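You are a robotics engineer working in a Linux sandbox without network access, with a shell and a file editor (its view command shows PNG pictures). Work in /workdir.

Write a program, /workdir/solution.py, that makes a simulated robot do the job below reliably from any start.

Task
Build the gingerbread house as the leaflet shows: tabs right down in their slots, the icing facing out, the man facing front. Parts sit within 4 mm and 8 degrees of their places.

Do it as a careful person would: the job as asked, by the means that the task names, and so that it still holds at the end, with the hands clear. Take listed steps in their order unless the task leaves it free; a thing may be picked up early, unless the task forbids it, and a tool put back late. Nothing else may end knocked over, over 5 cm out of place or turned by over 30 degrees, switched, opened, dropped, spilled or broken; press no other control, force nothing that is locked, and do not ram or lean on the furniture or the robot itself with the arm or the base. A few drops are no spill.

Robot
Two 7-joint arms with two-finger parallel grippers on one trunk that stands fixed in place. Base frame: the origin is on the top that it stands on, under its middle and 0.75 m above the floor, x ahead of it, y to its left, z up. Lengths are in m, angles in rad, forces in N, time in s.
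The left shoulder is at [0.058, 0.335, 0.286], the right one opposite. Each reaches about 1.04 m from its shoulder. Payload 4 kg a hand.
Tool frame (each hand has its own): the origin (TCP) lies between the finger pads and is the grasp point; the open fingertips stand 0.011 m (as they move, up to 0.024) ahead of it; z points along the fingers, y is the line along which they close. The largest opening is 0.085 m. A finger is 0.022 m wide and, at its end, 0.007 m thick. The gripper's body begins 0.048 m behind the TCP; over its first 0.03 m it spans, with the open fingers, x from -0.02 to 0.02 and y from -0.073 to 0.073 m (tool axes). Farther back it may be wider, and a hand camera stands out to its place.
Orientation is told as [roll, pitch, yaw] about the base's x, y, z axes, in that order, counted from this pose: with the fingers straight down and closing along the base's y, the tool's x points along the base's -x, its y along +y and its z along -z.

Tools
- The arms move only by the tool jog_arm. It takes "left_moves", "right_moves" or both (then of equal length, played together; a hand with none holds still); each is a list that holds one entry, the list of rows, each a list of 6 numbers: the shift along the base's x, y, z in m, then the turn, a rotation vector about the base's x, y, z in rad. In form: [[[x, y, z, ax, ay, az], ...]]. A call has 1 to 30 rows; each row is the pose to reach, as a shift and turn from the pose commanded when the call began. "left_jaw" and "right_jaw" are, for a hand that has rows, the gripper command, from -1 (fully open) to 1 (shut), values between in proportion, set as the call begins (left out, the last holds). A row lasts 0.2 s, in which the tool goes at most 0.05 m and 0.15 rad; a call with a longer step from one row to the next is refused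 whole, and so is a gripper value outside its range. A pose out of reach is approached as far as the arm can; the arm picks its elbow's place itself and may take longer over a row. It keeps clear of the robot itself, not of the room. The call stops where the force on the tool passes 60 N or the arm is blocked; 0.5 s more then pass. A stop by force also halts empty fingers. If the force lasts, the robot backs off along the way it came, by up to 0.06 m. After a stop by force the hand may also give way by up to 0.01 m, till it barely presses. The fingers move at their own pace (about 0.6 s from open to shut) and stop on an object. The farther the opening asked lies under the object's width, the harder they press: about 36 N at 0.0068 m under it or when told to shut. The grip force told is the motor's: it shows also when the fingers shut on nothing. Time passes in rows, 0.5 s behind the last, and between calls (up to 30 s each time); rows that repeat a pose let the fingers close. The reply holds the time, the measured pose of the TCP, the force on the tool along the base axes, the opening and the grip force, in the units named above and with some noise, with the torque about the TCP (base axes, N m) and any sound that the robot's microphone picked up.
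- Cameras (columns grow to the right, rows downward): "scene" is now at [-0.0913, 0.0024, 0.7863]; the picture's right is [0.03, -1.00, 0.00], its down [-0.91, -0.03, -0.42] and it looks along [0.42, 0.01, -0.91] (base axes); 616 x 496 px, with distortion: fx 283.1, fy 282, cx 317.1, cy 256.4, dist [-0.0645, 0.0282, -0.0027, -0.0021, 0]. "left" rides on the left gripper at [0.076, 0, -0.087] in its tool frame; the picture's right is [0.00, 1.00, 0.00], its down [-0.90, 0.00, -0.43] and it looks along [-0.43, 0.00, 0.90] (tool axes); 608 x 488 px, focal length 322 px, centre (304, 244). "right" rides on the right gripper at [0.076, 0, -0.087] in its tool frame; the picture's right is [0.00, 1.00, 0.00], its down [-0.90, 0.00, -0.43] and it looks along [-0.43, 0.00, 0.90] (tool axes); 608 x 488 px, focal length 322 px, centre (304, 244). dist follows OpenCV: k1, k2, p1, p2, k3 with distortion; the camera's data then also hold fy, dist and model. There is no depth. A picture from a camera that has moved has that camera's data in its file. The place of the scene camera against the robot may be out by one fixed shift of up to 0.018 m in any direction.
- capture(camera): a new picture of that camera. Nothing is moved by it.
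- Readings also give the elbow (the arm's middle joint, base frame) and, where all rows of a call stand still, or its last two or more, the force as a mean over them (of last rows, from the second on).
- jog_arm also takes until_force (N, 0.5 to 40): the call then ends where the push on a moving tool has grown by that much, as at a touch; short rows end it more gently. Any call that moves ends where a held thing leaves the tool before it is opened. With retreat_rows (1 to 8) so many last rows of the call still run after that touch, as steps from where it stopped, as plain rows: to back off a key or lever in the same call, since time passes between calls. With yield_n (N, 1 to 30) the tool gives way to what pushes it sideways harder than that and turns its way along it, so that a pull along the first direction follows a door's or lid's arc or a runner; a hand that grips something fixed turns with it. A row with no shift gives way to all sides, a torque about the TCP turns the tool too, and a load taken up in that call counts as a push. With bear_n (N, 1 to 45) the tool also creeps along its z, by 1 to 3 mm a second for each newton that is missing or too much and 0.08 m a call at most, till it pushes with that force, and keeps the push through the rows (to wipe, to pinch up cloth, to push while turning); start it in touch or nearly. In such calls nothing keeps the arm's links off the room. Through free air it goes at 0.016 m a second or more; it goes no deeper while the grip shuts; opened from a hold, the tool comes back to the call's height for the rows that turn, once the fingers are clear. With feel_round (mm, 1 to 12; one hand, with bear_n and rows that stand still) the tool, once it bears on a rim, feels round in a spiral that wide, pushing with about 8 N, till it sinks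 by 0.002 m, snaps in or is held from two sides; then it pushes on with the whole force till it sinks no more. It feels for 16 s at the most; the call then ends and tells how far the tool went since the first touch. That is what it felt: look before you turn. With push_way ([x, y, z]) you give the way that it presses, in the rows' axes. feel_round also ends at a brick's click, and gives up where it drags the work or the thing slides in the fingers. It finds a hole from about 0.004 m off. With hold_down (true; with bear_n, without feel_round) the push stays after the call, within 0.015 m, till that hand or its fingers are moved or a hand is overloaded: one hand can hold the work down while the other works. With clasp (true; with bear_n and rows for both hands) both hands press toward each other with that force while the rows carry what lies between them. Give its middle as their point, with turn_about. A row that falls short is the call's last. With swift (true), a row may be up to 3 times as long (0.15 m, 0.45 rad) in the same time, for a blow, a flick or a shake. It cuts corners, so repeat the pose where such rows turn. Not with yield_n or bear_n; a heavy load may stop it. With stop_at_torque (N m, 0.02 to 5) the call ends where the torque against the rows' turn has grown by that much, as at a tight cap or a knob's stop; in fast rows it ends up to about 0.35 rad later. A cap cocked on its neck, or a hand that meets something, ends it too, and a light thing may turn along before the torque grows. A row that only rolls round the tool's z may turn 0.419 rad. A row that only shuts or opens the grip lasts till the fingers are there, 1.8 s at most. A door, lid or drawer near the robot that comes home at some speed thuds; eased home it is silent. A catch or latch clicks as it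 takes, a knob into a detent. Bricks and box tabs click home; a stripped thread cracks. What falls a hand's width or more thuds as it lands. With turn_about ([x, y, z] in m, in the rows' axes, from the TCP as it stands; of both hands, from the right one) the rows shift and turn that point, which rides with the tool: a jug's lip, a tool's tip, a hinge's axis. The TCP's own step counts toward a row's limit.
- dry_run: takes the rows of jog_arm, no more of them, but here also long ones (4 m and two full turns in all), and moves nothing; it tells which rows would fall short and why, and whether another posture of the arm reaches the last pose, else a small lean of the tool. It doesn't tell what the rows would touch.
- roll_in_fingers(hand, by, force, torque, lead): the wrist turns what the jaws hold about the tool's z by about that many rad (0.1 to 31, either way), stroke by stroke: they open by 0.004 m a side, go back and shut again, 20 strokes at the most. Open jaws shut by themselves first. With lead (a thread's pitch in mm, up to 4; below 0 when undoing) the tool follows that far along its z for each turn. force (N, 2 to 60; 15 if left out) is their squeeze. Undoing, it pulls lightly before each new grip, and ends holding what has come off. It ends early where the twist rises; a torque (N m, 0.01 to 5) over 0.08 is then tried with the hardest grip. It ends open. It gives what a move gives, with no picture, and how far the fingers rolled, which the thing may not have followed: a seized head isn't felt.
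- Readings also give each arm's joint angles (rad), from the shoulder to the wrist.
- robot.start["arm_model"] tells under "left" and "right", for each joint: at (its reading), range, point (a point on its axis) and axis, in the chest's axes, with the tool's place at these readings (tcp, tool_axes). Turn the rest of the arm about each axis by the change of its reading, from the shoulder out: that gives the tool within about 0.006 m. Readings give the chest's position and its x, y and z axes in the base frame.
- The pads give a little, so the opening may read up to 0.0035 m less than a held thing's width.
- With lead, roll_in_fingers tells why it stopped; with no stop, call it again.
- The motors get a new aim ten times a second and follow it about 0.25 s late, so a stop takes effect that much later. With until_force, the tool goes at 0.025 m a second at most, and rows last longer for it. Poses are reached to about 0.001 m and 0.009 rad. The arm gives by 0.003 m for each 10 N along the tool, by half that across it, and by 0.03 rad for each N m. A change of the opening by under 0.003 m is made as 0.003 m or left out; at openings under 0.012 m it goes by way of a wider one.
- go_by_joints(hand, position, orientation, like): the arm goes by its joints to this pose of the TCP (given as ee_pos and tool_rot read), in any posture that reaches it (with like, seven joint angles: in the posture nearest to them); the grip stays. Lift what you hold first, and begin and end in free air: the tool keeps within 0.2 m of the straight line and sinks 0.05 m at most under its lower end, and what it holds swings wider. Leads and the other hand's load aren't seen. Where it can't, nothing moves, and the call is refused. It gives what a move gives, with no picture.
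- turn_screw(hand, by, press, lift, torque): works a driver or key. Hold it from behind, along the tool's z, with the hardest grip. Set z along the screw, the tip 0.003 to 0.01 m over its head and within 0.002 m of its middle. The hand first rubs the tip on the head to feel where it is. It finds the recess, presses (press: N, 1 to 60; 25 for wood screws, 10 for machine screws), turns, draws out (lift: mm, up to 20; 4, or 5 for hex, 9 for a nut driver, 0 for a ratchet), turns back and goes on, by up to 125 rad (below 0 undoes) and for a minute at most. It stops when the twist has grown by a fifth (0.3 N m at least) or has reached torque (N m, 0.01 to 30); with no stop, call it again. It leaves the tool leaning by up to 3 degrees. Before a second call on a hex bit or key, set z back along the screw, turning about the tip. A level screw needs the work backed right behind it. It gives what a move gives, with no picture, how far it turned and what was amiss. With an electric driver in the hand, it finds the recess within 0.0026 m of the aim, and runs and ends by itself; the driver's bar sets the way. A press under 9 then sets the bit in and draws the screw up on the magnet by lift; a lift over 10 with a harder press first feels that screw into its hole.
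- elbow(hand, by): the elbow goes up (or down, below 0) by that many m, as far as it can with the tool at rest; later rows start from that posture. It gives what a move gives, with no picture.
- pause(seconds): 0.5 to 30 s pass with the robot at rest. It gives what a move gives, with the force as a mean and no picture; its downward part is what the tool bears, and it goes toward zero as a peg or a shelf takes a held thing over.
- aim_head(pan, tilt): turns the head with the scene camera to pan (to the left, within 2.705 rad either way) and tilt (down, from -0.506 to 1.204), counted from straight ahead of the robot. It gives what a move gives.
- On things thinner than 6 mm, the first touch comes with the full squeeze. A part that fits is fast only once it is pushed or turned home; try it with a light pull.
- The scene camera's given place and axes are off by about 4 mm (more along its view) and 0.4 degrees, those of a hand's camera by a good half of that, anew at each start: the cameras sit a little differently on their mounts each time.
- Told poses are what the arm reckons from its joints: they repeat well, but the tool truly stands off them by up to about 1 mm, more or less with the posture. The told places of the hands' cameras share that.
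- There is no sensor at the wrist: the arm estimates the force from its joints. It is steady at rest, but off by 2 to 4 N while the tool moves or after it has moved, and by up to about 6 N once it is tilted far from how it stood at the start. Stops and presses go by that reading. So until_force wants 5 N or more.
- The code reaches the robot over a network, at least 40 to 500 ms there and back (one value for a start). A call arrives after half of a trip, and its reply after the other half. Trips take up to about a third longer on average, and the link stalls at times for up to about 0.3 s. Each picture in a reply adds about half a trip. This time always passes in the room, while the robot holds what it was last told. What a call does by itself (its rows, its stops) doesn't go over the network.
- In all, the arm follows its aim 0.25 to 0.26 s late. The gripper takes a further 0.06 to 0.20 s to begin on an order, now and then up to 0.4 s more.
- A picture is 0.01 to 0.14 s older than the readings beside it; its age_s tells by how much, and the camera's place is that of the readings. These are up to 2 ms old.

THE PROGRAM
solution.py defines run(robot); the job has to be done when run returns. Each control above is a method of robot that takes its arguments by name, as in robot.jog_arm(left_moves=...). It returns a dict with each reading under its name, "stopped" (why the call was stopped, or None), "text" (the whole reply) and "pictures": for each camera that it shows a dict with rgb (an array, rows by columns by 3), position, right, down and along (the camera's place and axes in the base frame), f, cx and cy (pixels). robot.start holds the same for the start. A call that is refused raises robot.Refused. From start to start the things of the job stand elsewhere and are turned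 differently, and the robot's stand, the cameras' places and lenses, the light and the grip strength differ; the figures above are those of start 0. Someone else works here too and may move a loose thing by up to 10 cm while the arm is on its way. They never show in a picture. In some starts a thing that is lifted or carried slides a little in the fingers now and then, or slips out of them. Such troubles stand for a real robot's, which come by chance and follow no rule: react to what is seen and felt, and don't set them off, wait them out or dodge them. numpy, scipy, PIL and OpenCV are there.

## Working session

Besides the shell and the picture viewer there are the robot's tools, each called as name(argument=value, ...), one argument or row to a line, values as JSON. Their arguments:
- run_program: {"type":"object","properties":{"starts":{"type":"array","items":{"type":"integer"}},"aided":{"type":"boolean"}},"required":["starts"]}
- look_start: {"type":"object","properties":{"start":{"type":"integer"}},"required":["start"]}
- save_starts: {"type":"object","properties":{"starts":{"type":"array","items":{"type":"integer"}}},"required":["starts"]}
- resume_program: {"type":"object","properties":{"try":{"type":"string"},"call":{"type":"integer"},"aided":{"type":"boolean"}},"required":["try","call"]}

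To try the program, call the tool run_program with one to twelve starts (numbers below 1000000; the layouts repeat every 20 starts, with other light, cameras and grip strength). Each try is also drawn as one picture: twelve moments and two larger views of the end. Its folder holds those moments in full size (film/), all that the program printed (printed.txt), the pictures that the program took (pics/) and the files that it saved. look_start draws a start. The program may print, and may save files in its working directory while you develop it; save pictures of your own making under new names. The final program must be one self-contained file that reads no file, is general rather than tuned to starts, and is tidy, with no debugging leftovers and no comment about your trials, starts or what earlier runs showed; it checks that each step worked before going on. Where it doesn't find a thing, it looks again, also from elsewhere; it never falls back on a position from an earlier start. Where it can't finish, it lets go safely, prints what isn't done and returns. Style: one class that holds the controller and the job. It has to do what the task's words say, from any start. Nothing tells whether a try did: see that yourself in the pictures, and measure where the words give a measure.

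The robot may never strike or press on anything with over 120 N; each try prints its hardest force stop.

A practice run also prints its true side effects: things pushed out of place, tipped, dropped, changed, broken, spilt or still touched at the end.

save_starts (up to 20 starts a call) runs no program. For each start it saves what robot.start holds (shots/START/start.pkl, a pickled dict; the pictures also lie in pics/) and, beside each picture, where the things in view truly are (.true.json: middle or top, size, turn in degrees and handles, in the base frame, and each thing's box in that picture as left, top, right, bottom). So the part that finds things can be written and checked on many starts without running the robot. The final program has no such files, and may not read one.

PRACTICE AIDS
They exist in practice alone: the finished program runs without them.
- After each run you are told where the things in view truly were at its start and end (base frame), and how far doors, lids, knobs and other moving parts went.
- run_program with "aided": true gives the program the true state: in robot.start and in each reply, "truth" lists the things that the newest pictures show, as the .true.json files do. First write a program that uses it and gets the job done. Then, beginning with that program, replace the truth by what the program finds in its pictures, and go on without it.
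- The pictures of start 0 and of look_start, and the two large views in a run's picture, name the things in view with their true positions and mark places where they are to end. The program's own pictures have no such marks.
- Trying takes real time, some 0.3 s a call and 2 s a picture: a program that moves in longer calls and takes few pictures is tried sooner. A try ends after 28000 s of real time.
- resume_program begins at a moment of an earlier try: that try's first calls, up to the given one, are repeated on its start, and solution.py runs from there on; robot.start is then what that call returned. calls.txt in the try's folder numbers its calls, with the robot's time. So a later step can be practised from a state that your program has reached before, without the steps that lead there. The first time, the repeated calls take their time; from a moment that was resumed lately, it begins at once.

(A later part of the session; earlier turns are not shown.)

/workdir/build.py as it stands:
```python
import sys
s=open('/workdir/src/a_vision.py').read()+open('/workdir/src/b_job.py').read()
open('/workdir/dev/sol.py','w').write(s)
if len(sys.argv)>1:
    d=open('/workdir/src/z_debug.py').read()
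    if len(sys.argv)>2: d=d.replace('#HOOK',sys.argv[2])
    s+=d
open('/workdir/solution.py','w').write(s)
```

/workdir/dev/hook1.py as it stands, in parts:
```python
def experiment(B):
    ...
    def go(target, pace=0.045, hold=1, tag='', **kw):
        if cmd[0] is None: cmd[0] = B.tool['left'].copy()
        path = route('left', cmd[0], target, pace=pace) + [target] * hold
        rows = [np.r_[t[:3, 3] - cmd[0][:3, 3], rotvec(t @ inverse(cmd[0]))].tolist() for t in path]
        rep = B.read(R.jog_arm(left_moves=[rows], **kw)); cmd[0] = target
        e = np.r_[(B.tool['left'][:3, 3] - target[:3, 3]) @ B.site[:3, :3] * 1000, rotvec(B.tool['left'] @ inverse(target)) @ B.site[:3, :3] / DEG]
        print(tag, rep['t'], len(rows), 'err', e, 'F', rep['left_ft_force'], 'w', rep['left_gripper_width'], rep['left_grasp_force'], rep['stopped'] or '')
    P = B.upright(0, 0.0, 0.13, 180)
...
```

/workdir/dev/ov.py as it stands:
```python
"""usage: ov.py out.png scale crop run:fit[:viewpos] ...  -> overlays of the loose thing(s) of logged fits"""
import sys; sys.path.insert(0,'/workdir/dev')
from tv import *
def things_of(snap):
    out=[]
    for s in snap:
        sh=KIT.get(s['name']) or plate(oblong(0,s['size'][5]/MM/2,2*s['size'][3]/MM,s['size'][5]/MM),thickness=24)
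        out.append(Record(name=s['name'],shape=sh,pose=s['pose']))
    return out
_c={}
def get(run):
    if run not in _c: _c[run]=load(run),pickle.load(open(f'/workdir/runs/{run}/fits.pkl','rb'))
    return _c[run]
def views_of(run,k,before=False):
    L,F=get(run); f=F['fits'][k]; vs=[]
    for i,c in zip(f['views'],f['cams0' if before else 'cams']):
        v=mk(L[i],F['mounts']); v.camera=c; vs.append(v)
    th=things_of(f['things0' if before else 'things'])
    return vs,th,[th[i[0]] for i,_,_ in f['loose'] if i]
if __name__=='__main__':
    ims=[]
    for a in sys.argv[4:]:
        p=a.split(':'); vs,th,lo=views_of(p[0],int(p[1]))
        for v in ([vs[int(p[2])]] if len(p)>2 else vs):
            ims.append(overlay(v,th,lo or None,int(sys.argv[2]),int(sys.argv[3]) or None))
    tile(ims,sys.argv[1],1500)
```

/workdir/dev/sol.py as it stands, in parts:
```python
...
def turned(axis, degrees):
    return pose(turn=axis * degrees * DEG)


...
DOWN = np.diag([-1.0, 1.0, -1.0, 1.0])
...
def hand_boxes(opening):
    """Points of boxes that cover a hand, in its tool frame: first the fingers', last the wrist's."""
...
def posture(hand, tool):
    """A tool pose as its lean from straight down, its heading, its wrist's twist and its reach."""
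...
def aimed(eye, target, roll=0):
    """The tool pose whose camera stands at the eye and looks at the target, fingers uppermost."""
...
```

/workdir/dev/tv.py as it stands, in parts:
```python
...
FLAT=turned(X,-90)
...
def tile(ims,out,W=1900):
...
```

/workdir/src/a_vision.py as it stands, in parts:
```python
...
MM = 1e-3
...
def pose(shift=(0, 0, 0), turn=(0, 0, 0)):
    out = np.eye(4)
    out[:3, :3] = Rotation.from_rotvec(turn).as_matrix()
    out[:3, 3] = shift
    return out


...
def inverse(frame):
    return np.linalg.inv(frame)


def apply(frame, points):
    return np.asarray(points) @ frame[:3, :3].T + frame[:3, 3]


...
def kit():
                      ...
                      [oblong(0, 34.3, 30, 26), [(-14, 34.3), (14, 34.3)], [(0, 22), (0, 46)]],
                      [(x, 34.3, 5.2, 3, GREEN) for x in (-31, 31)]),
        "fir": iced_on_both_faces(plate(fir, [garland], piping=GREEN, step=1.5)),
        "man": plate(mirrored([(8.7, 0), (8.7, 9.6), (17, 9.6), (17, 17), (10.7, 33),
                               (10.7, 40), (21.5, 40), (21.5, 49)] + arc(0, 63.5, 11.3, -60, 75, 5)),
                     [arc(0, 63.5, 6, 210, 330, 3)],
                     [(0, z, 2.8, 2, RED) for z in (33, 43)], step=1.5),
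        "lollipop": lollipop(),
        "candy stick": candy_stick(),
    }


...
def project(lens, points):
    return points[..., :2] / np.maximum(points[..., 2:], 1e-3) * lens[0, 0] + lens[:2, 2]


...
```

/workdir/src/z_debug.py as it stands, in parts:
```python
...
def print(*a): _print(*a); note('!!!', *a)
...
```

```bash
cd /workdir && cat dev/tv.py && python3 dev/t17.py 2>&1 | cut -c1-170 && grep -n -A22 "===== lollipop" runs/019_start131/detail.txt | head -48 | sed -E 's/ jL.*//; s/  +/ /g' | cut -c1-150
```

```text
import sys,pickle,time; sys.path.insert(0,'/workdir/src')
from a_vision import *
np.set_printoptions(precision=2,suppress=True,linewidth=200)
KIT=kit()
G0=turned(Z,45)@pose((0.325,-0.25,0))
FLAT=turned(X,-90)
def load(run): return pickle.load(open(f'/workdir/runs/{run}/log.pkl','rb'))
def toolof(st,h):
    T=np.eye(4);T[:3,:3]=Rotation.from_euler('xyz',st[h+'_tool_rot']).as_matrix();T[:3,3]=st[h+'_ee_pos'];return T@DOWN
def mk(l,mounts=None):
    st=l['state'];H=('left','right');h=l['cam'] if l['cam']!='scene' else None
    v=make_view(l['pic'],h,{k:toolof(st,k) for k in H},{k:st[k+'_gripper_width'] for k in H},mounts[h] if mounts and h else np.eye(4))
    v.rgb=l['pic']['rgb']; return v
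def thing(name,p): return Record(name=name,shape=KIT[name],pose=p)
def ground(): return thing('ground',G0@pose((0,0,.0184))@FLAT)
def at(u,v,z=.0124,yaw=0): return G0@pose((u,v,z))@turned(Z,yaw)
def nominal(): return [thing(n,at(u,v,.0124,y)) for n,u,v,y in [('door gable',-.24,-.035,0),('window gable',-.24,.09,0),('wall',.23,-.015,0),('wall',.23,.09,0),('fir',-.28,-.15,0),('fir',.28,-.14,0),('man',-.195,-.15,0),('roof',-.38,.025,90),('roof',.365,.025,-90),('lollipop',.195,-.14,0),('lollipop',.36,-.14,0)]]
def six(T): return np.r_[T[:3,3]*1000,rotvec(T)/DEG]
def overlay(v,things,show=None,sc=2,crop=None):
    im=cv2.resize(v.rgb[:,:,::-1],None,fx=sc,fy=sc,interpolation=cv2.INTER_CUBIC)
    m=cv2.resize((~v.clear).astype(np.uint8),None,fx=sc,fy=sc,interpolation=cv2.INTER_NEAREST)>0
    im[m]=(im[m]*0.7+np.array([70,0,0])).astype(np.uint8); pts=[]
    for t in show or things:
        if t.pose is None: continue
        e=visible_edges(v,t,things)
        if not len(e): continue
        f,tr,P,n=measure_edges(v,inverse(v.camera)@t.pose,e,2)
        uv=project(v.lens,P); pts.append(uv)
        for p,a,b in zip(uv,f,tr):
            c=(0,255,0) if b>.15 and abs(a)<.5 else (0,255,255) if b>.15 and abs(a)<1 else (255,0,255) if b>.15 else (255,255,0)
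            cv2.circle(im,tuple(np.round(((p+.5)*sc-.5)*16).astype(int)),16 if sc<4 else 22,c,-1,cv2.LINE_AA,4)
    if crop and pts:
        p=np.vstack(pts);lo=np.maximum(p.min(0)-crop,0)*sc;hi=(p.max(0)+crop)*sc
        im=im[int(lo[1]):int(hi[1]),int(lo[0]):int(hi[0])]
    return im[::-1,::-1].copy()
def tile(ims,out,W=1900):
    rows=[[]];w=0
    for i in ims:
        if w+i.shape[1]>W and rows[-1]: rows.append([]);w=0
        rows[-1].append(i);w+=i.shape[1]
    R=[]
    for r in rows:
        H=max(i.shape[0] for i in r); R.append(np.hstack([np.pad(i,((0,H-i.shape[0]),(0,2),(0,0))) for i in r]))
    Wm=max(r.shape[1] for r in R)
    cv2.imwrite(out,np.vstack([np.pad(r,((0,2),(0,Wm-r.shape[1]),(0,0))) for r in R]))
128 134 R 0.42/ 54 tip [-0.19 -0.54 -9.66] 0.44/ 31 tip [ -0.64  -0.57 -10.19] F [-0.9, -0.4, -0.8]
128 183 L 0.81/ 62 tip [-0.39  0.18 -9.36] 1.00/ 21 tip [  0.74  -0.02 -10.17] F [0.5, -2.2, 0.9]
129 120 R 0.38/ 50 tip [ 0.76 -1.24 -3.14] 0.64/ 47 tip [-1.98 -1.29 -3.27] F [-0.6, -1.5, -0.4]
129 125 R 0.44/ 55 tip [ 0.38 -0.41 -1.18] 0.66/ 48 tip [-2.46 -0.53 -2.09] F [-1.5, -1.4, 4.9]
130 120 R 0.52/ 68 tip [ 0.1   0.13 -9.35] 0.82/ 59 tip [ -0.83   0.08 -10.93] F [-1.2, 0.3, 0.8]
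130 139 L 0.72/ 70 tip [ 0.43 -0.55 -9.02] 0.91/ 20 tip [ -4.58  -0.45 -10.6 ] F [0.2, -0.7, 2.3]
131 134 R 0.37/ 45 tip [-0.97 -0.95  3.09] 0.44/ 32 tip [-2.41 -0.99  0.2 ] F [-0.6, 0.5, 0.3]
131 141 R 0.35/ 44 tip [-0.01 -0.32 -0.93] 0.42/ 30 tip [-0.42 -0.31 -0.77] F [-0.8, -1.5, 0.4]
131 148 R 0.33/ 42 tip [-0.7  -0.9  -1.04] 0.63/ 44 tip [-4.58 -0.92 -1.11] F [0.7, 2.3, 2.1]
131 155 R 0.40/ 47 tip [ 0.01 -0.26  0.13] 0.58/ 40 tip [-2.8  -0.29 -5.18] F [0.2, 1.2, -0.9]
131 160 R 0.61/ 71 tip [-3.29 -0.43 -0.01] 0.85/ 60 tip [-4.3  -0.46 -1.73] F [0.9, -1.2, 1.3]
131 167 R 0.41/ 47 tip [-0.3   0.39 -0.5 ] 0.39/ 28 tip [ 2.54  0.43 -1.3 ] F [0.8, -0.1, 1.3]
131 174 R 0.60/ 68 tip [-0.12 -0.49 -9.13] 0.74/ 50 tip [-0.34 -0.57 -9.36] F [0.7, 0.5, 3.7]
131 203 L 0.95/ 76 tip [ 0.58  0.18 -8.93] 1.00/ 21 tip [  0.7   -0.11 -10.2 ] F [-0.9, 0.5, 1.7]
132 120 R 0.47/ 61 tip [ 1.14 -0.57 -9.12] 0.62/ 45 tip [ 0.92 -0.58 -9.61] F [0.5, 1.0, 3.0]
132 209 L 0.82/ 66 tip [-0.41  0.21 -7.9 ] 1.00/ 22 tip [ -1.43   0.19 -10.34] F [0.4, 2.0, -1.3]
133 133 R 0.34/ 41 tip [ 0.82 -1.05  6.36] 0.36/ 24 tip [ 1.98 -0.99  7.94] F [2.0, -1.1, -0.8]
133 140 R 0.36/ 45 tip [ 0.04 -0.17  0.08] 0.46/ 31 tip [-2.05 -0.2   1.03] F [1.3, -0.7, 1.7]
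133 147 R 0.37/ 46 tip [-0.39 -0.31 -0.53] 0.57/ 39 tip [-2.71 -0.35  0.56] F [0.7, 0.0, -1.3]
133 152 R 0.38/ 45 tip [-0.48 -0.21  5.06] 0.54/ 36 tip [-3.96 -0.33 -1.79] F [0.7, -0.9, -1.1]
133 159 R 0.32/ 38 tip [-0.03 -0.   -1.49] 0.35/ 25 tip [ 1.52  0.01 -2.81] F [1.3, 0.4, -0.2]
133 166 R 0.38/ 44 tip [-0.55 -0.37 -1.18] 0.37/ 26 tip [ 0.59 -0.35 -1.76] F [0.2, -0.4, -1.3]
133 173 R 0.29/ 33 tip [ 0.76 -0.85 -3.79] 0.30/ 21 tip [ 0.93 -0.85  2.6 ] F [1.0, -0.7, 0.2]
133 178 R 0.26/ 28 tip [ 0.44 -0.5  -1.48] 0.23/ 16 tip [ 0.6  -0.54 -6.73] F [0.3, -0.6, 0.0]
133 185 R 0.26/ 28 tip [-0.43 -0.4   3.27] 0.27/ 19 tip [ 2.63 -0.35 -2.23] F [1.4, -0.5, 4.7]
134 120 R 0.57/ 73 tip [-0.42 -0.84 -9.74] 0.39/ 27 tip [  0.16  -0.83 -10.08] F [-1.1, 0.3, 1.0]
134 139 L 0.88/ 70 tip [ 0.44  0.34 -9.41] 1.00/ 22 tip [ -0.16   0.21 -10.15] F [-0.9, -0.6, -0.2]
135 120 R 0.45/ 57 tip [ 0.18  0.04 -7.25] 0.74/ 52 tip [-1.25  0.07 -9.42] F [-1.9, -2.7, 2.8]
135 159 L 0.79/ 88 tip [ 0.1   0.43 -8.26] 0.00/  0 tip [ 0.15  0.48 -7.22] F [-3.7, 0.0, 3.8]
323:===== lollipop call 197
324-plan lollipop [ 0. 0. 76.5 0. 0. 180. ] gaps [37. 24.56]
325-198 329.4 jog 12 r [-260.2 -500.1 249.4] F [-0.3, 1.8, 1.7] w 0.0853 0.1 
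326-199 333.4 jog 16 l [ 193.9 -138.7 118.7] F [-0.6, -0.3, 1.7] w 0.02 0.1 
327- fit 131 [79] lollipop m 0.71/44 moved [ 2.31 0.26 -0.02 -0.05 0.15 -0.16] at [ 196.55 -139.39 -12.16 -0.25 -0.12 -1.43]
328- fit 132 [79] lollipop m 0.71/44 moved [ 2.31 0.26 -0.02 -0.05 0.15 -0.17] at [ 196.55 -139.39 -12.16 -0.25 -0.12 -1.44]
329-plan lollipop [ 0. 0. 76.5 0. 0. 180. ] gaps [37. 24.56]
330-201 336.5 jog 8 lU [ 196.3 -139.5 63.7] F [-1.0, -0.6, 1.2] w 0.02 0.0 
331-202 337.7 jog 2 l [ 196.3 -139.5 63.7] F [-1.2, -0.2, 0.8] w 0.0095 4.6 
332-GRIP lollipop left 9.5/4.6
333-203 338.9 jog 3 l [ 196.8 -139.4 84.5] F [0.9, 0.3, -1.5] w 0.0095 5.1 
334-204 342.9 jog 13 l [103.3 30. 83.7] F [-1.2, 0.8, 2.1] w 0.0095 4.8 
335- cams 133 g 0.85 [-0.41 0.49 -0.21 -0.02 -0.01 0. ] [-0.19 -0.17 0.38 0.03 -0.01 -0.02]
336- fit 134 [80, 81] lollipop m 0.51/35 moved [ 1.24 -0.02 0.76 0.02 -1.03 0. ] off [ 1.51 -0.76 18.83 -0.22 -1.26 -0.07]
337- fit 135 [80, 81] lollipop m 0.53/36 moved [ 1.25 -0.02 0.52 0.01 -1.14 0. ] off [ 1.52 -0.76 18.59 -0.22 -1.37 -0.07]
338- fit 136 [80, 81] lollipop m 0.32/23 moved [-1.14 -0.01 0.01 -0.01 0.7 -0. ] off [-0.93 -0.76 16.29 -0.23 4.47 -0.08]
339- fit 137 [80, 81] lollipop m 0.33/24 moved [-1.14 -0.02 0.01 -0.01 0.72 -0. ] off [-0.93 -0.77 16.29 -0.23 4.49 -0.08]
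340-207 345.1 jog 7 lU [103.1 29.8 75.4] F [-0.6, 0.5, 0.3] w 0.0095 4.6 stopped in row 5 (left hand): the force on the tool changed by as much as was
341- rows 3 857 900
342- cams 138 g 0.85 [-0.23 0.23 -0.18 -0.01 -0.01 -0. ] [-0.3 -0.31 0.45 0.04 -0.01 -0. ]
343- fit 139 [82, 83] lollipop m 0.37/25 moved [-0.56 -0.16 0.14 -0.06 0.22 0. ] off [-0.66 -0.86 10.63 -0.27 0.17 -0.18]
344-210 346.7 jog 3 l [102.9 30.1 97.8] F [-0.2, 0.5, 0.5] w 0.0095 4.0 
345-211 349.9 jog 9 l [103.4 30.9 82.9] F [-0.6, -1.1, 0.3] w 0.0095 4.3 
--
445:===== lollipop call 266
446-plan lollipop [ -3.64 0. 76.12 -18.82 -0. 179.01] gaps [35. 23.76]
447-267 406.8 jog 13 r [-260.4 -499.8 249.3] F [-1.1, 0.9, 1.3] w 0.0853 0.1 
448-268 409.6 jog 11 l [ 343. -135.5 117.9] F [0.5, 0.0, 1.9] w 0.02 0.1 
449- fit 200 [112] lollipop m 0.21/12 moved [ 2.24 0.01 -0.01 0. 0.15 0.09] at [ 360.54 -135.42 -12.03 0.05 0.01 0.02]
450- fit 201 [112] lollipop m 0.81/47 moved [ 2.28 -3.79 -0.01 0.07 0.15 -0.69] at [ 360.58 -139.22 -12.04 0.12 0.01 -0.77]
451-plan lollipop [ -7.12 0. 74.99 -37.42 -0. 176.07] gaps [33. 22.92]
452-270 411.2 jog 4 l [ 330.2 -138.7 113.2] F [0.1, -0.7, 1.5] w 0.0205 0.1 
453-271 414.1 jog 8 lU [ 353.3 -139.2 62.8] F [-0.7, -1.0, 1.3] w 0.0205 0.0 
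454-272 415.3 jog 2 l [ 353.3 -139.1 63. ] F [-0.8, -1.2, 1.6] w 0.0095 3.7 
455-GRIP lollipop left 9.5/3.7
456-273 416.4 jog 3 l [ 353.3 -139.7 83.5] F [-1.1, -0.3, 1.0] w 0.0095 4.2 
457-274 421.6 jog 19 l [-110.7 30.3 83. ] F [-0.7, -0.1, -1.4] w 0.0095 3.7 
458- cams 202 g 0.79 [ 0.06 0.23 0.09 -0.01 0. 0. ] [-0.31 -0.06 0.01 0.01 -0.01 -0.02]
459- fit 203 [113, 114] lollipop m 0.87/45 moved [-0.16 -0. -2.11 -0. -0.29 -0. ] off [-0.56 -0.03 15.74 -0.05 -0.28 0.02]
460- fit 204 [113, 114] lollipop m 0.87/45 moved [-0.17 -0. -2.1 -0. -0.28 -0. ] off [-0.57 -0.03 15.75 -0.05 -0.27 0.02]
461- fit 205 [113, 114] lollipop m 0.38/18 moved [ 0.08 0. 0.09 -0. 1.5 -0. ] off [ 0.57 -0.02 20.31 -0.05 -4.49 0.03]
462- fit 206 [113, 114] lollipop m 0.92/45 moved [-1.35 -0.01 -4.39 -0. 5.52 -0.01] off [-0.39 -0.03 15.71 -0.05 -0.47 0.02]
463-277 423.8 jog 5 lU [-109.6 30.3 67. ] F [-0.9, 0.5, 1.7] w 0.0095 4.1 
464- rows 0 1469 1494
465- cams 207 g 0.80 [-0.34 -0.08 0.07 0.01 -0.01 0. ] [-0.3 0.02 -0. 0. -0.01 -0.02]
466- fit 208 [115, 116] lollipop m 0.95/42 moved [-0.32 -0. -0.33 -0. 0.15 0.01] off [ 0.02 0.21 -0.72 -0.09 -0.24 0.02]
467-280 425.2 jog 2 l [-109.8 30.5 65.8] F [-0.7, 0.7, 1.6] w 0.0095 4.3 
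```

```bash
cd /workdir; grep -h SEATED runs/019_*/detail.txt | sed -E 's/[][]//g; s/SEATED (window|door) gable/SEATED \1/; s/candy stick/stick/' | awk '{k=$2; n[k]++; for(i=3;i<=5;i++){s[k,i]+=$i; q[k,i]+=$i*$i}} END{for(k in n){printf "%s n=%d",k,n[k]; for(i=3;i<=5;i++) printf "  %.2f±%.2f", s[k,i]/n[k], sqrt(q[k,i]/n[k]-(s[k,i]/n[k])^2); print ""}}'
```

```text
fir n=12  -0.01±0.59  -0.34±0.31  0.04±0.40
window n=8  0.15±0.17  0.86±0.36  0.46±0.10
lollipop n=31  0.08±0.37  -0.17±0.33  -0.53±0.60
wall n=16  -0.05±0.30  0.03±0.25  -0.52±0.25
roof n=16  0.12±0.36  -0.42±0.29  0.17±0.26
man n=6  -0.15±0.29  0.41±0.76  -1.01±0.47
stick n=10  -0.11±0.34  -0.14±0.20  0.31±0.21
door n=8  0.14±0.30  -0.69±0.29  0.57±0.08
```

```bash
cd /workdir && python3 dev/ov.py /tmp/a.png 5 20 019_start131:135:0 019_start131:135:1 019_start131:139:0 019_start131:139:1 019_start131:204:1 && python3 -c "
import cv2; print(cv2.imread('/tmp/a.png').shape)"
```

```text
(737, 1318, 3)
```

View /tmp/a.png

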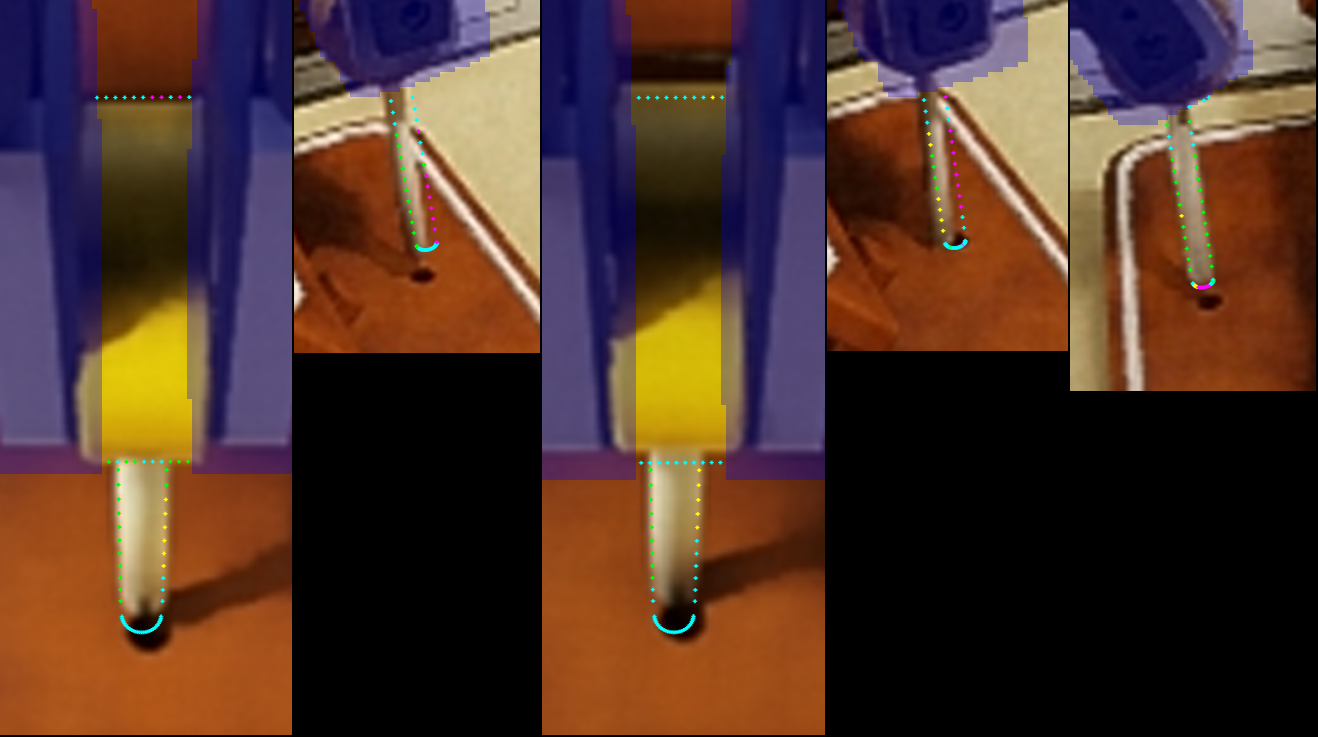

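```bash
cd /workdir && cat > dev/t18.py <<'EOF'
import sys,glob,os; sys.path.insert(0,'/workdir/dev')
from ov import *
import matplotlib; matplotlib.use('Agg'); import matplotlib.pyplot as plt
EOF
python3 dev/t18.py 2>&1 | tail -1; cat > dev/t18.py <<'EOF'
import sys,glob,os; sys.path.insert(0,'/workdir/dev')
from ov import *
def hovers(pat):
  for run in sorted(glob.glob('/workdir/runs/'+pat)):
    run=os.path.basename(run); L,F=get(run); seen=set()
    for k,f in enumerate(F['fits']):
        if len(f['views'])!=2 or not f['loose'] or not f['loose'][0][0] or tuple(f['views']) in seen: continue
        t=f['things0'][f['loose'][0][0][0]]
        if t['name']!='lollipop': continue
        g=[x for x in f['things0'] if x['name']=='ground'][0]['pose']; site=g@inverse(FLAT)@pose(6*MM*Z)
        at0=apply(inverse(site),t['pose'][:3,3])*1000
        if not 4<at0[2]<14: continue
        seen.add(tuple(f['views'])); yield run,k,site,at0
if __name__=='__main__':
  ims=[];done=set()
  for run,k,site,at0 in hovers('019_*'):
    if (run,at0[0]>0) in done: continue
    done.add((run,at0[0]>0))
    vs,th,lo=views_of(run,k); p=lo[0]; v=vs[1]
    s=np.sign(at0[0]); us=np.arange(-9,9.01,.25); zs=np.arange(50,-10,-.25)
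    tip=apply(inverse(site),p.pose[:3,3])
    P=np.array([[(s*103+u,30,z) for u in us] for z in zs])*MM
    uv=project(v.lens,apply(inverse(v.camera)@site,P)).astype(np.float32)
    im=cv2.remap(v.rgb,uv,None,cv2.INTER_LINEAR)
    prof=im[(zs>14)&(zs<24)].mean(0)
    G=np.zeros((260,len(us)*2,3),np.uint8)+40
    for c in range(3):
        col=[0,0,0]; col[c]=255
        cv2.polylines(G,[np.c_[np.arange(len(us))*2,258-prof[:,c]].astype(np.int32)],False,col,1,cv2.LINE_AA)
    cv2.polylines(G,[np.c_[np.arange(len(us))*2,258-250*prof[:,1]/prof[:,0]].astype(np.int32)],False,(255,255,255),1,cv2.LINE_AA)
    im=cv2.resize(im,None,fx=2,fy=1.0); out=np.vstack([im,G]); out[:,len(us)-1][::6]=255
    cv2.putText(out,run[-3:]+'RL'[int(s<0)],(2,255),0,.5,(255,255,255))
    ims.append(out[:,:,::-1])
  tile(ims,'/tmp/a.png',1100)
EOF
python3 dev/t18.py
```

```text
ModuleNotFoundError: No module named 'matplotlib'
```

View /tmp/a.png

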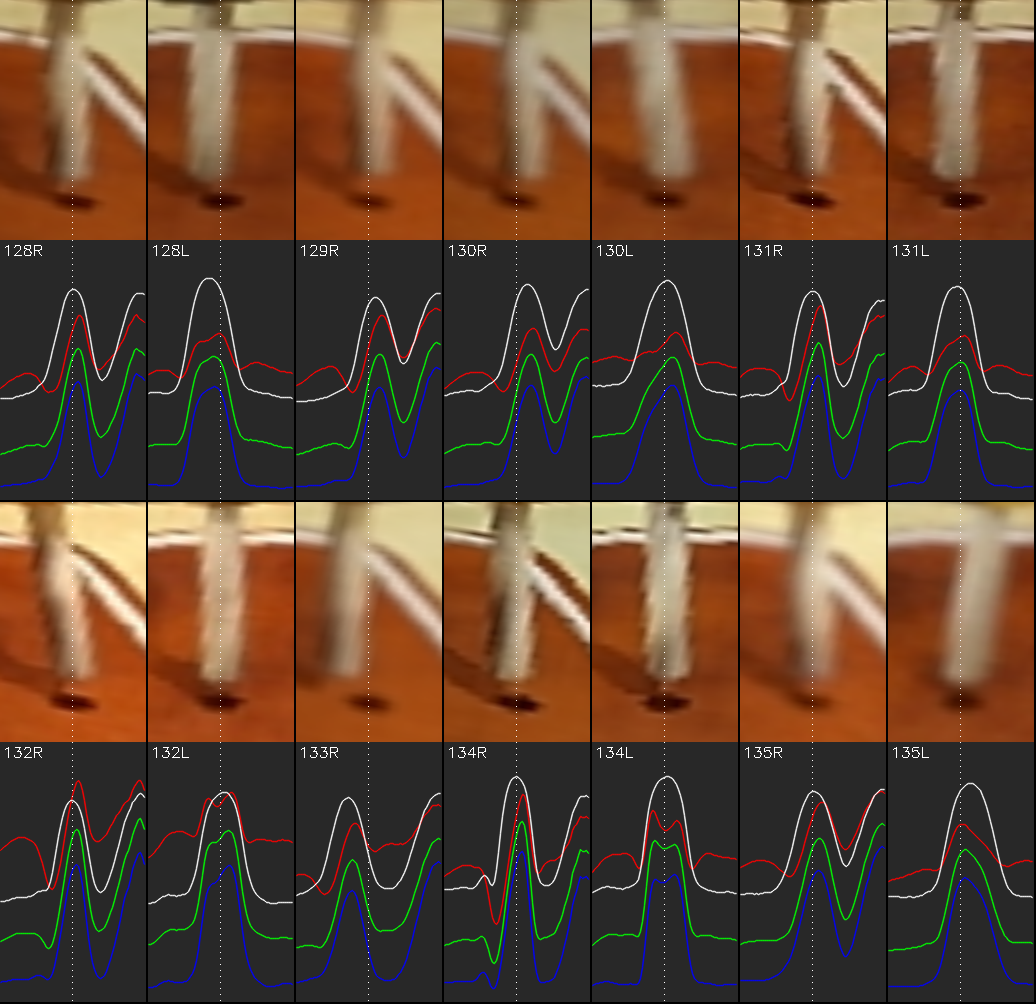

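```bash
cd /workdir && grep -A48 "===== lollipop" runs/019_start129/detail.txt | sed -n '11,36p' | grep -v cams | sed -E 's/ jL.*//; s/  +/ /g' | cut -c1-150; cat > dev/t19.py <<'EOF'
import sys; sys.path.insert(0,'/workdir/dev')
from sol import *
np.set_printoptions(precision=3,suppress=True)
for du in (0,.05):
  site=turned(Z,45)@pose((0.325+du,-0.25,0.0244))
  for eye in ((.02,-.25,.22),(.1,-.25,.22),(.1,-.2,.19),(.1,-.17,.17),(.12,-.17,.15),(.14,-.17,.15),(.1,-.15,.14)):
    for zt in (.06,.03):
      t=aimed(apply(site,eye),apply(site,(.103,.03,zt)),roll=8); a=posture('right',t)
      left=site@pose((.103,.03,.0675+.018))@DOWN
      L=cKDTree(apply(left,np.vstack(hand_boxes(.01))))
      print(du,eye,zt,'reach %.3f twist %.2f'%(a.reach,a.twist),'tcp',apply(inverse(site),t[:3,3]),'gapL %.3f %.3f'%tuple(L.query(apply(t,np.vstack(hand_boxes(o))))[0].min() for o in (.085,0)))
EOF
python3 build.py; python3 dev/t19.py
```

```text
190 329.0 jog 3 l [ 195.4 -139.7 84.3] F [-1.2, -1.1, -0.9] w 0.0097 3.4 
191 332.3 jog 13 l [103.2 30.4 84.3] F [-1.7, -0.9, 0.0] w 0.0097 3.2 
 fit 120 [71, 72] lollipop m 0.66/48 moved [ 2.21 0.2 0.16 0.08 -2.1 0. ] off [ 2.67 0.33 18.08 0.22 -2.27 -0.14]
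 fit 121 [71, 72] lollipop m 0.64/46 moved [ 2.29 0.2 0.08 0.08 -2.3 0.01] off [ 2.75 0.34 18. 0.23 -2.47 -0.14]
 fit 122 [71, 72] lollipop m 0.37/29 moved [-0.68 0.2 0.06 0.09 0.76 0.01] off [-0.35 0.34 16.37 0.25 6.59 -0.12]
 fit 123 [71, 72] lollipop m 0.41/31 moved [-0.69 0.2 0.16 0.09 0.41 0.01] off [-0.35 0.34 16.47 0.25 6.24 -0.12]
194 334.8 jog 6 lU [104.3 29.4 73.1] F [-0.6, -1.5, -0.4] w 0.0097 3.0 stopped in row 6 (left hand): the force on the tool changed by as much as was a
 rows 11 896 1026
197 336.4 jog 3 l [104.4 29.6 95.8] F [-0.5, -1.9, -1.4] w 0.0097 3.1 
198 339.1 jog 9 l [103.4 30.7 84.3] F [0.0, -1.3, 1.1] w 0.0097 2.9 
 fit 125 [75, 76] lollipop m 0.34/24 moved [-0.81 -0.34 0.4 -0.14 1.12 0. ] off [-1.34 -0.25 18.34 -0.32 1.04 -0.04]
 fit 126 [75, 76] lollipop m 0.30/22 moved [-0.83 -0.34 0.37 -0.15 1.14 0. ] off [-1.36 -0.26 18.32 -0.32 1.06 -0.04]
 fit 127 [75, 76] lollipop m 0.27/19 moved [-0.22 -0.38 0.33 -0.18 -0.68 -0.03] off [-4.72 -0.27 23.7 -0.35 13.24 -0.09]
 fit 128 [75, 76] lollipop m 0.30/21 moved [-0.21 -0.38 0.37 -0.18 -0.69 -0.03] off [-4.7 -0.27 23.73 -0.35 13.23 -0.09]
201 341.7 jog 6 lU [104.1 30.3 67.6] F [-1.5, -1.4, 4.9] w 0.0097 3.7 
 rows 3 1033 1094
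 fit 130 [77, 78] lollipop m 0.33/20 moved [-0.27 -0.06 0.01 -0.03 0.1 0. ] off [ 0.53 -0.32 1.84 -0.22 0.17 0.07]
204 343.2 jog 2 l [103.7 29.6 66.2] F [-2.2, -1.1, 5.1] w 0.0097 3.1 
SEATED lollipop [ 0.16 -0.82 0.44 -0.23 0.28 0.05]
205 345.1 jog 6 l [103.7 30.4 64.5] F [-1.1, -1.9, 1.7] w 0.0124 0.1 
206 346.1 jog 1 l [103.8 30.5 64.5] F [-1.0, -1.9, 1.7] w 0.0237 0.1 
207 347.9 jog 5 l [104.2 30.6 124.8] F [1.2, -1.2, -0.4] w 0.0237 0.1 
 fit 131 [79, 80] ground m 0.81/599 moved [-0.11 -0.02 0.02 0. -0.01 -0. ] at [ -0.11 0.02 -5.98 -90. -0.01 0.01]
0 (0.02, -0.25, 0.22) 0.06 reach 0.644 twist -1.47 tcp [ 0.056 -0.143  0.193] gapL 0.098 0.082
0 (0.02, -0.25, 0.22) 0.03 reach 0.642 twist -1.50 tcp [ 0.055 -0.146  0.185] gapL 0.098 0.085
0 (0.1, -0.25, 0.22) 0.06 reach 0.728 twist -1.27 tcp [ 0.105 -0.138  0.191] gapL 0.083 0.073
0 (0.1, -0.25, 0.22) 0.03 reach 0.722 twist -1.29 tcp [ 0.105 -0.141  0.183] gapL 0.083 0.076
0 (0.1, -0.2, 0.19) 0.06 reach 0.703 twist -1.33 tcp [ 0.106 -0.088  0.162] gapL 0.033 0.022
0 (0.1, -0.2, 0.19) 0.03 reach 0.697 twist -1.37 tcp [ 0.106 -0.091  0.151] gapL 0.036 0.027
0 (0.1, -0.17, 0.17) 0.06 reach 0.689 twist -1.37 tcp [ 0.106 -0.058  0.143] gapL 0.018 0.001
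0 (0.1, -0.17, 0.17) 0.03 reach 0.684 twist -1.41 tcp [ 0.106 -0.061  0.131] gapL 0.018 0.006
0 (0.12, -0.17, 0.15) 0.06 reach 0.716 twist -1.26 tcp [ 0.115 -0.056  0.132] gapL 0.011 0.001
0 (0.12, -0.17, 0.15) 0.03 reach 0.708 twist -1.30 tcp [ 0.115 -0.059  0.119] gapL 0.013 0.011
0 (0.14, -0.17, 0.15) 0.06 reach 0.742 twist -1.18 tcp [ 0.123 -0.057  0.133] gapL 0.007 0.001
0 (0.14, -0.17, 0.15) 0.03 reach 0.732 twist -1.22 tcp [ 0.124 -0.06   0.12 ] gapL 0.013 0.012
0 (0.1, -0.15, 0.14) 0.06 reach 0.683 twist -1.37 tcp [ 0.106 -0.036  0.123] gapL 0.007 0.001
0 (0.1, -0.15, 0.14) 0.03 reach 0.676 twist -1.42 tcp [ 0.106 -0.039  0.108] gapL 0.004 0.003
0.05 (0.02, -0.25, 0.22) 0.06 reach 0.687 twist -1.50 tcp [ 0.056 -0.143  0.193] gapL 0.098 0.082
0.05 (0.02, -0.25, 0.22) 0.03 reach 0.686 twist -1.53 tcp [ 0.055 -0.146  0.185] gapL 0.098 0.085
0.05 (0.1, -0.25, 0.22) 0.06 reach 0.772 twist -1.30 tcp [ 0.105 -0.138  0.191] gapL 0.083 0.073
0.05 (0.1, -0.25, 0.22) 0.03 reach 0.767 twist -1.32 tcp [ 0.105 -0.141  0.183] gapL 0.083 0.076
0.05 (0.1, -0.2, 0.19) 0.06 reach 0.749 twist -1.36 tcp [ 0.106 -0.088  0.162] gapL 0.033 0.022
0.05 (0.1, -0.2, 0.19) 0.03 reach 0.744 twist -1.39 tcp [ 0.106 -0.091  0.151] gapL 0.036 0.027
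0.05 (0.1, -0.17, 0.17) 0.06 reach 0.736 twist -1.40 tcp [ 0.106 -0.058  0.143] gapL 0.018 0.001
0.05 (0.1, -0.17, 0.17) 0.03 reach 0.731 twist -1.43 tcp [ 0.106 -0.061  0.131] gapL 0.018 0.006
0.05 (0.12, -0.17, 0.15) 0.06 reach 0.763 twist -1.28 tcp [ 0.115 -0.056  0.132] gapL 0.011 0.001
0.05 (0.12, -0.17, 0.15) 0.03 reach 0.755 twist -1.32 tcp [ 0.115 -0.059  0.119] gapL 0.013 0.011
0.05 (0.14, -0.17, 0.15) 0.06 reach 0.789 twist -1.20 tcp [ 0.123 -0.057  0.133] gapL 0.007 0.001
0.05 (0.14, -0.17, 0.15) 0.03 reach 0.779 twist -1.23 tcp [ 0.124 -0.06   0.12 ] gapL 0.013 0.012
0.05 (0.1, -0.15, 0.14) 0.06 reach 0.730 twist -1.40 tcp [ 0.106 -0.036  0.123] gapL 0.007 0.001
0.05 (0.1, -0.15, 0.14) 0.03 reach 0.724 twist -1.44 tcp [ 0.106 -0.039  0.108] gapL 0.004 0.003
```

```bash
cd /workdir && cat > dev/t20.py <<'EOF'
import sys,glob,os; sys.path.insert(0,'/workdir/dev')
from ov import *
def seated(pat,lo=-13,hi=-6):
  for run in sorted(glob.glob('/workdir/runs/'+pat)):
    run=os.path.basename(run); L,F=get(run); seen=set()
    for k,f in enumerate(F['fits']):
        if len(f['views'])!=2 or not f['loose'] or not f['loose'][0][0] or tuple(f['views']) in seen: continue
        t=f['things0'][f['loose'][0][0][0]]
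        if t['name']!='lollipop' or L[f['views'][0]]['state']['left_gripper_width']>.012: continue
        g=[x for x in f['things0'] if x['name']=='ground'][0]['pose']; site=g@inverse(FLAT)@pose(6*MM*Z)
        at0=apply(inverse(site),t['pose'][:3,3])*1000
        if not lo<at0[2]<hi: continue
        seen.add(tuple(f['views'])); yield run,k,site,at0
if __name__=='__main__':
  ims=[];done={}
  for run,k,site,at0 in seated('019_*'): done[run,at0[0]>0]=run,k,site,at0
  for run,k,site,at0 in done.values():
    if run[-3:] in('129','133'): continue
    vs,th,lo=views_of(run,k); p=lo[0]; v=vs[1]
    s=np.sign(at0[0]); us=np.arange(-9,9.01,.25); zs=np.arange(35,-10,-.25)
    P=np.array([[(s*103+u,30,z) for u in us] for z in zs])*MM
    uv=project(v.lens,apply(inverse(v.camera)@site,P)).astype(np.float32)
    im=cv2.remap(v.rgb,uv,None,cv2.INTER_LINEAR); li=cv2.remap(v.light,uv,None,cv2.INTER_LINEAR)
    prof=li[(zs>3)&(zs<12)].mean(0); bg=(prof[:8].mean(0)+prof[-16:-8].mean(0))/2; top=prof[20:52][prof[20:52,2].argmax()]
    G=np.zeros((200,len(us)*2,3),np.uint8)+40
    print(run[-3:],'RL'[int(s<0)],'bg',bg,'top',top,'R/B %.2f R/G %.2f'%(top[0]/top[2],top[0]/top[1]))
    for sig,col in ((prof[:,0]-prof[:,1]*1.2,(0,255,0)),(prof[:,0]-prof[:,1]*1.4,(255,255,0)),(prof[:,0]-prof[:,2]*2,(80,160,255))):
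        cv2.polylines(G,[np.c_[np.arange(len(us))*2,130-100*sig/bg[0]].astype(np.int32)],False,col,1,cv2.LINE_AA)
    G[130,::4]=200
    im=cv2.resize(im,None,fx=2,fy=1.0); out=np.vstack([im,G]); out[:,len(us)-1][::6]=255
    cv2.putText(out,run[-3:]+'RL'[int(s<0)],(2,370),0,.5,(255,255,255))
    ims.append(out[:,:,::-1])
  tile(ims,'/tmp/a.png',900)
EOF
python3 dev/t20.py
```

```text
128 R bg [0.16 0.02 0.  ] top [0.35 0.22 0.13] R/B 2.78 R/G 1.57
128 L bg [0.16 0.02 0.  ] top [0.35 0.23 0.13] R/B 2.62 R/G 1.50
130 R bg [0.18 0.03 0.  ] top [0.38 0.25 0.16] R/B 2.40 R/G 1.54
130 L bg [0.14 0.02 0.  ] top [0.3  0.22 0.13] R/B 2.25 R/G 1.37
131 R bg [0.13 0.02 0.  ] top [0.3  0.16 0.09] R/B 3.28 R/G 1.83
131 L bg [0.15 0.02 0.  ] top [0.3  0.21 0.13] R/B 2.27 R/G 1.46
132 R bg [0.25 0.03 0.  ] top [0.65 0.39 0.23] R/B 2.84 R/G 1.66
132 L bg [0.2  0.02 0.  ] top [0.49 0.33 0.18] R/B 2.74 R/G 1.49
134 R bg [0.22 0.04 0.  ] top [0.53 0.36 0.21] R/B 2.49 R/G 1.46
134 L bg [0.17 0.02 0.  ] top [0.4 0.3 0.2] R/B 1.97 R/G 1.33
135 R bg [0.19 0.03 0.  ] top [0.32 0.19 0.11] R/B 2.85 R/G 1.64
135 L bg [0.2  0.03 0.  ] top [0.28 0.21 0.12] R/B 2.28 R/G 1.38
```

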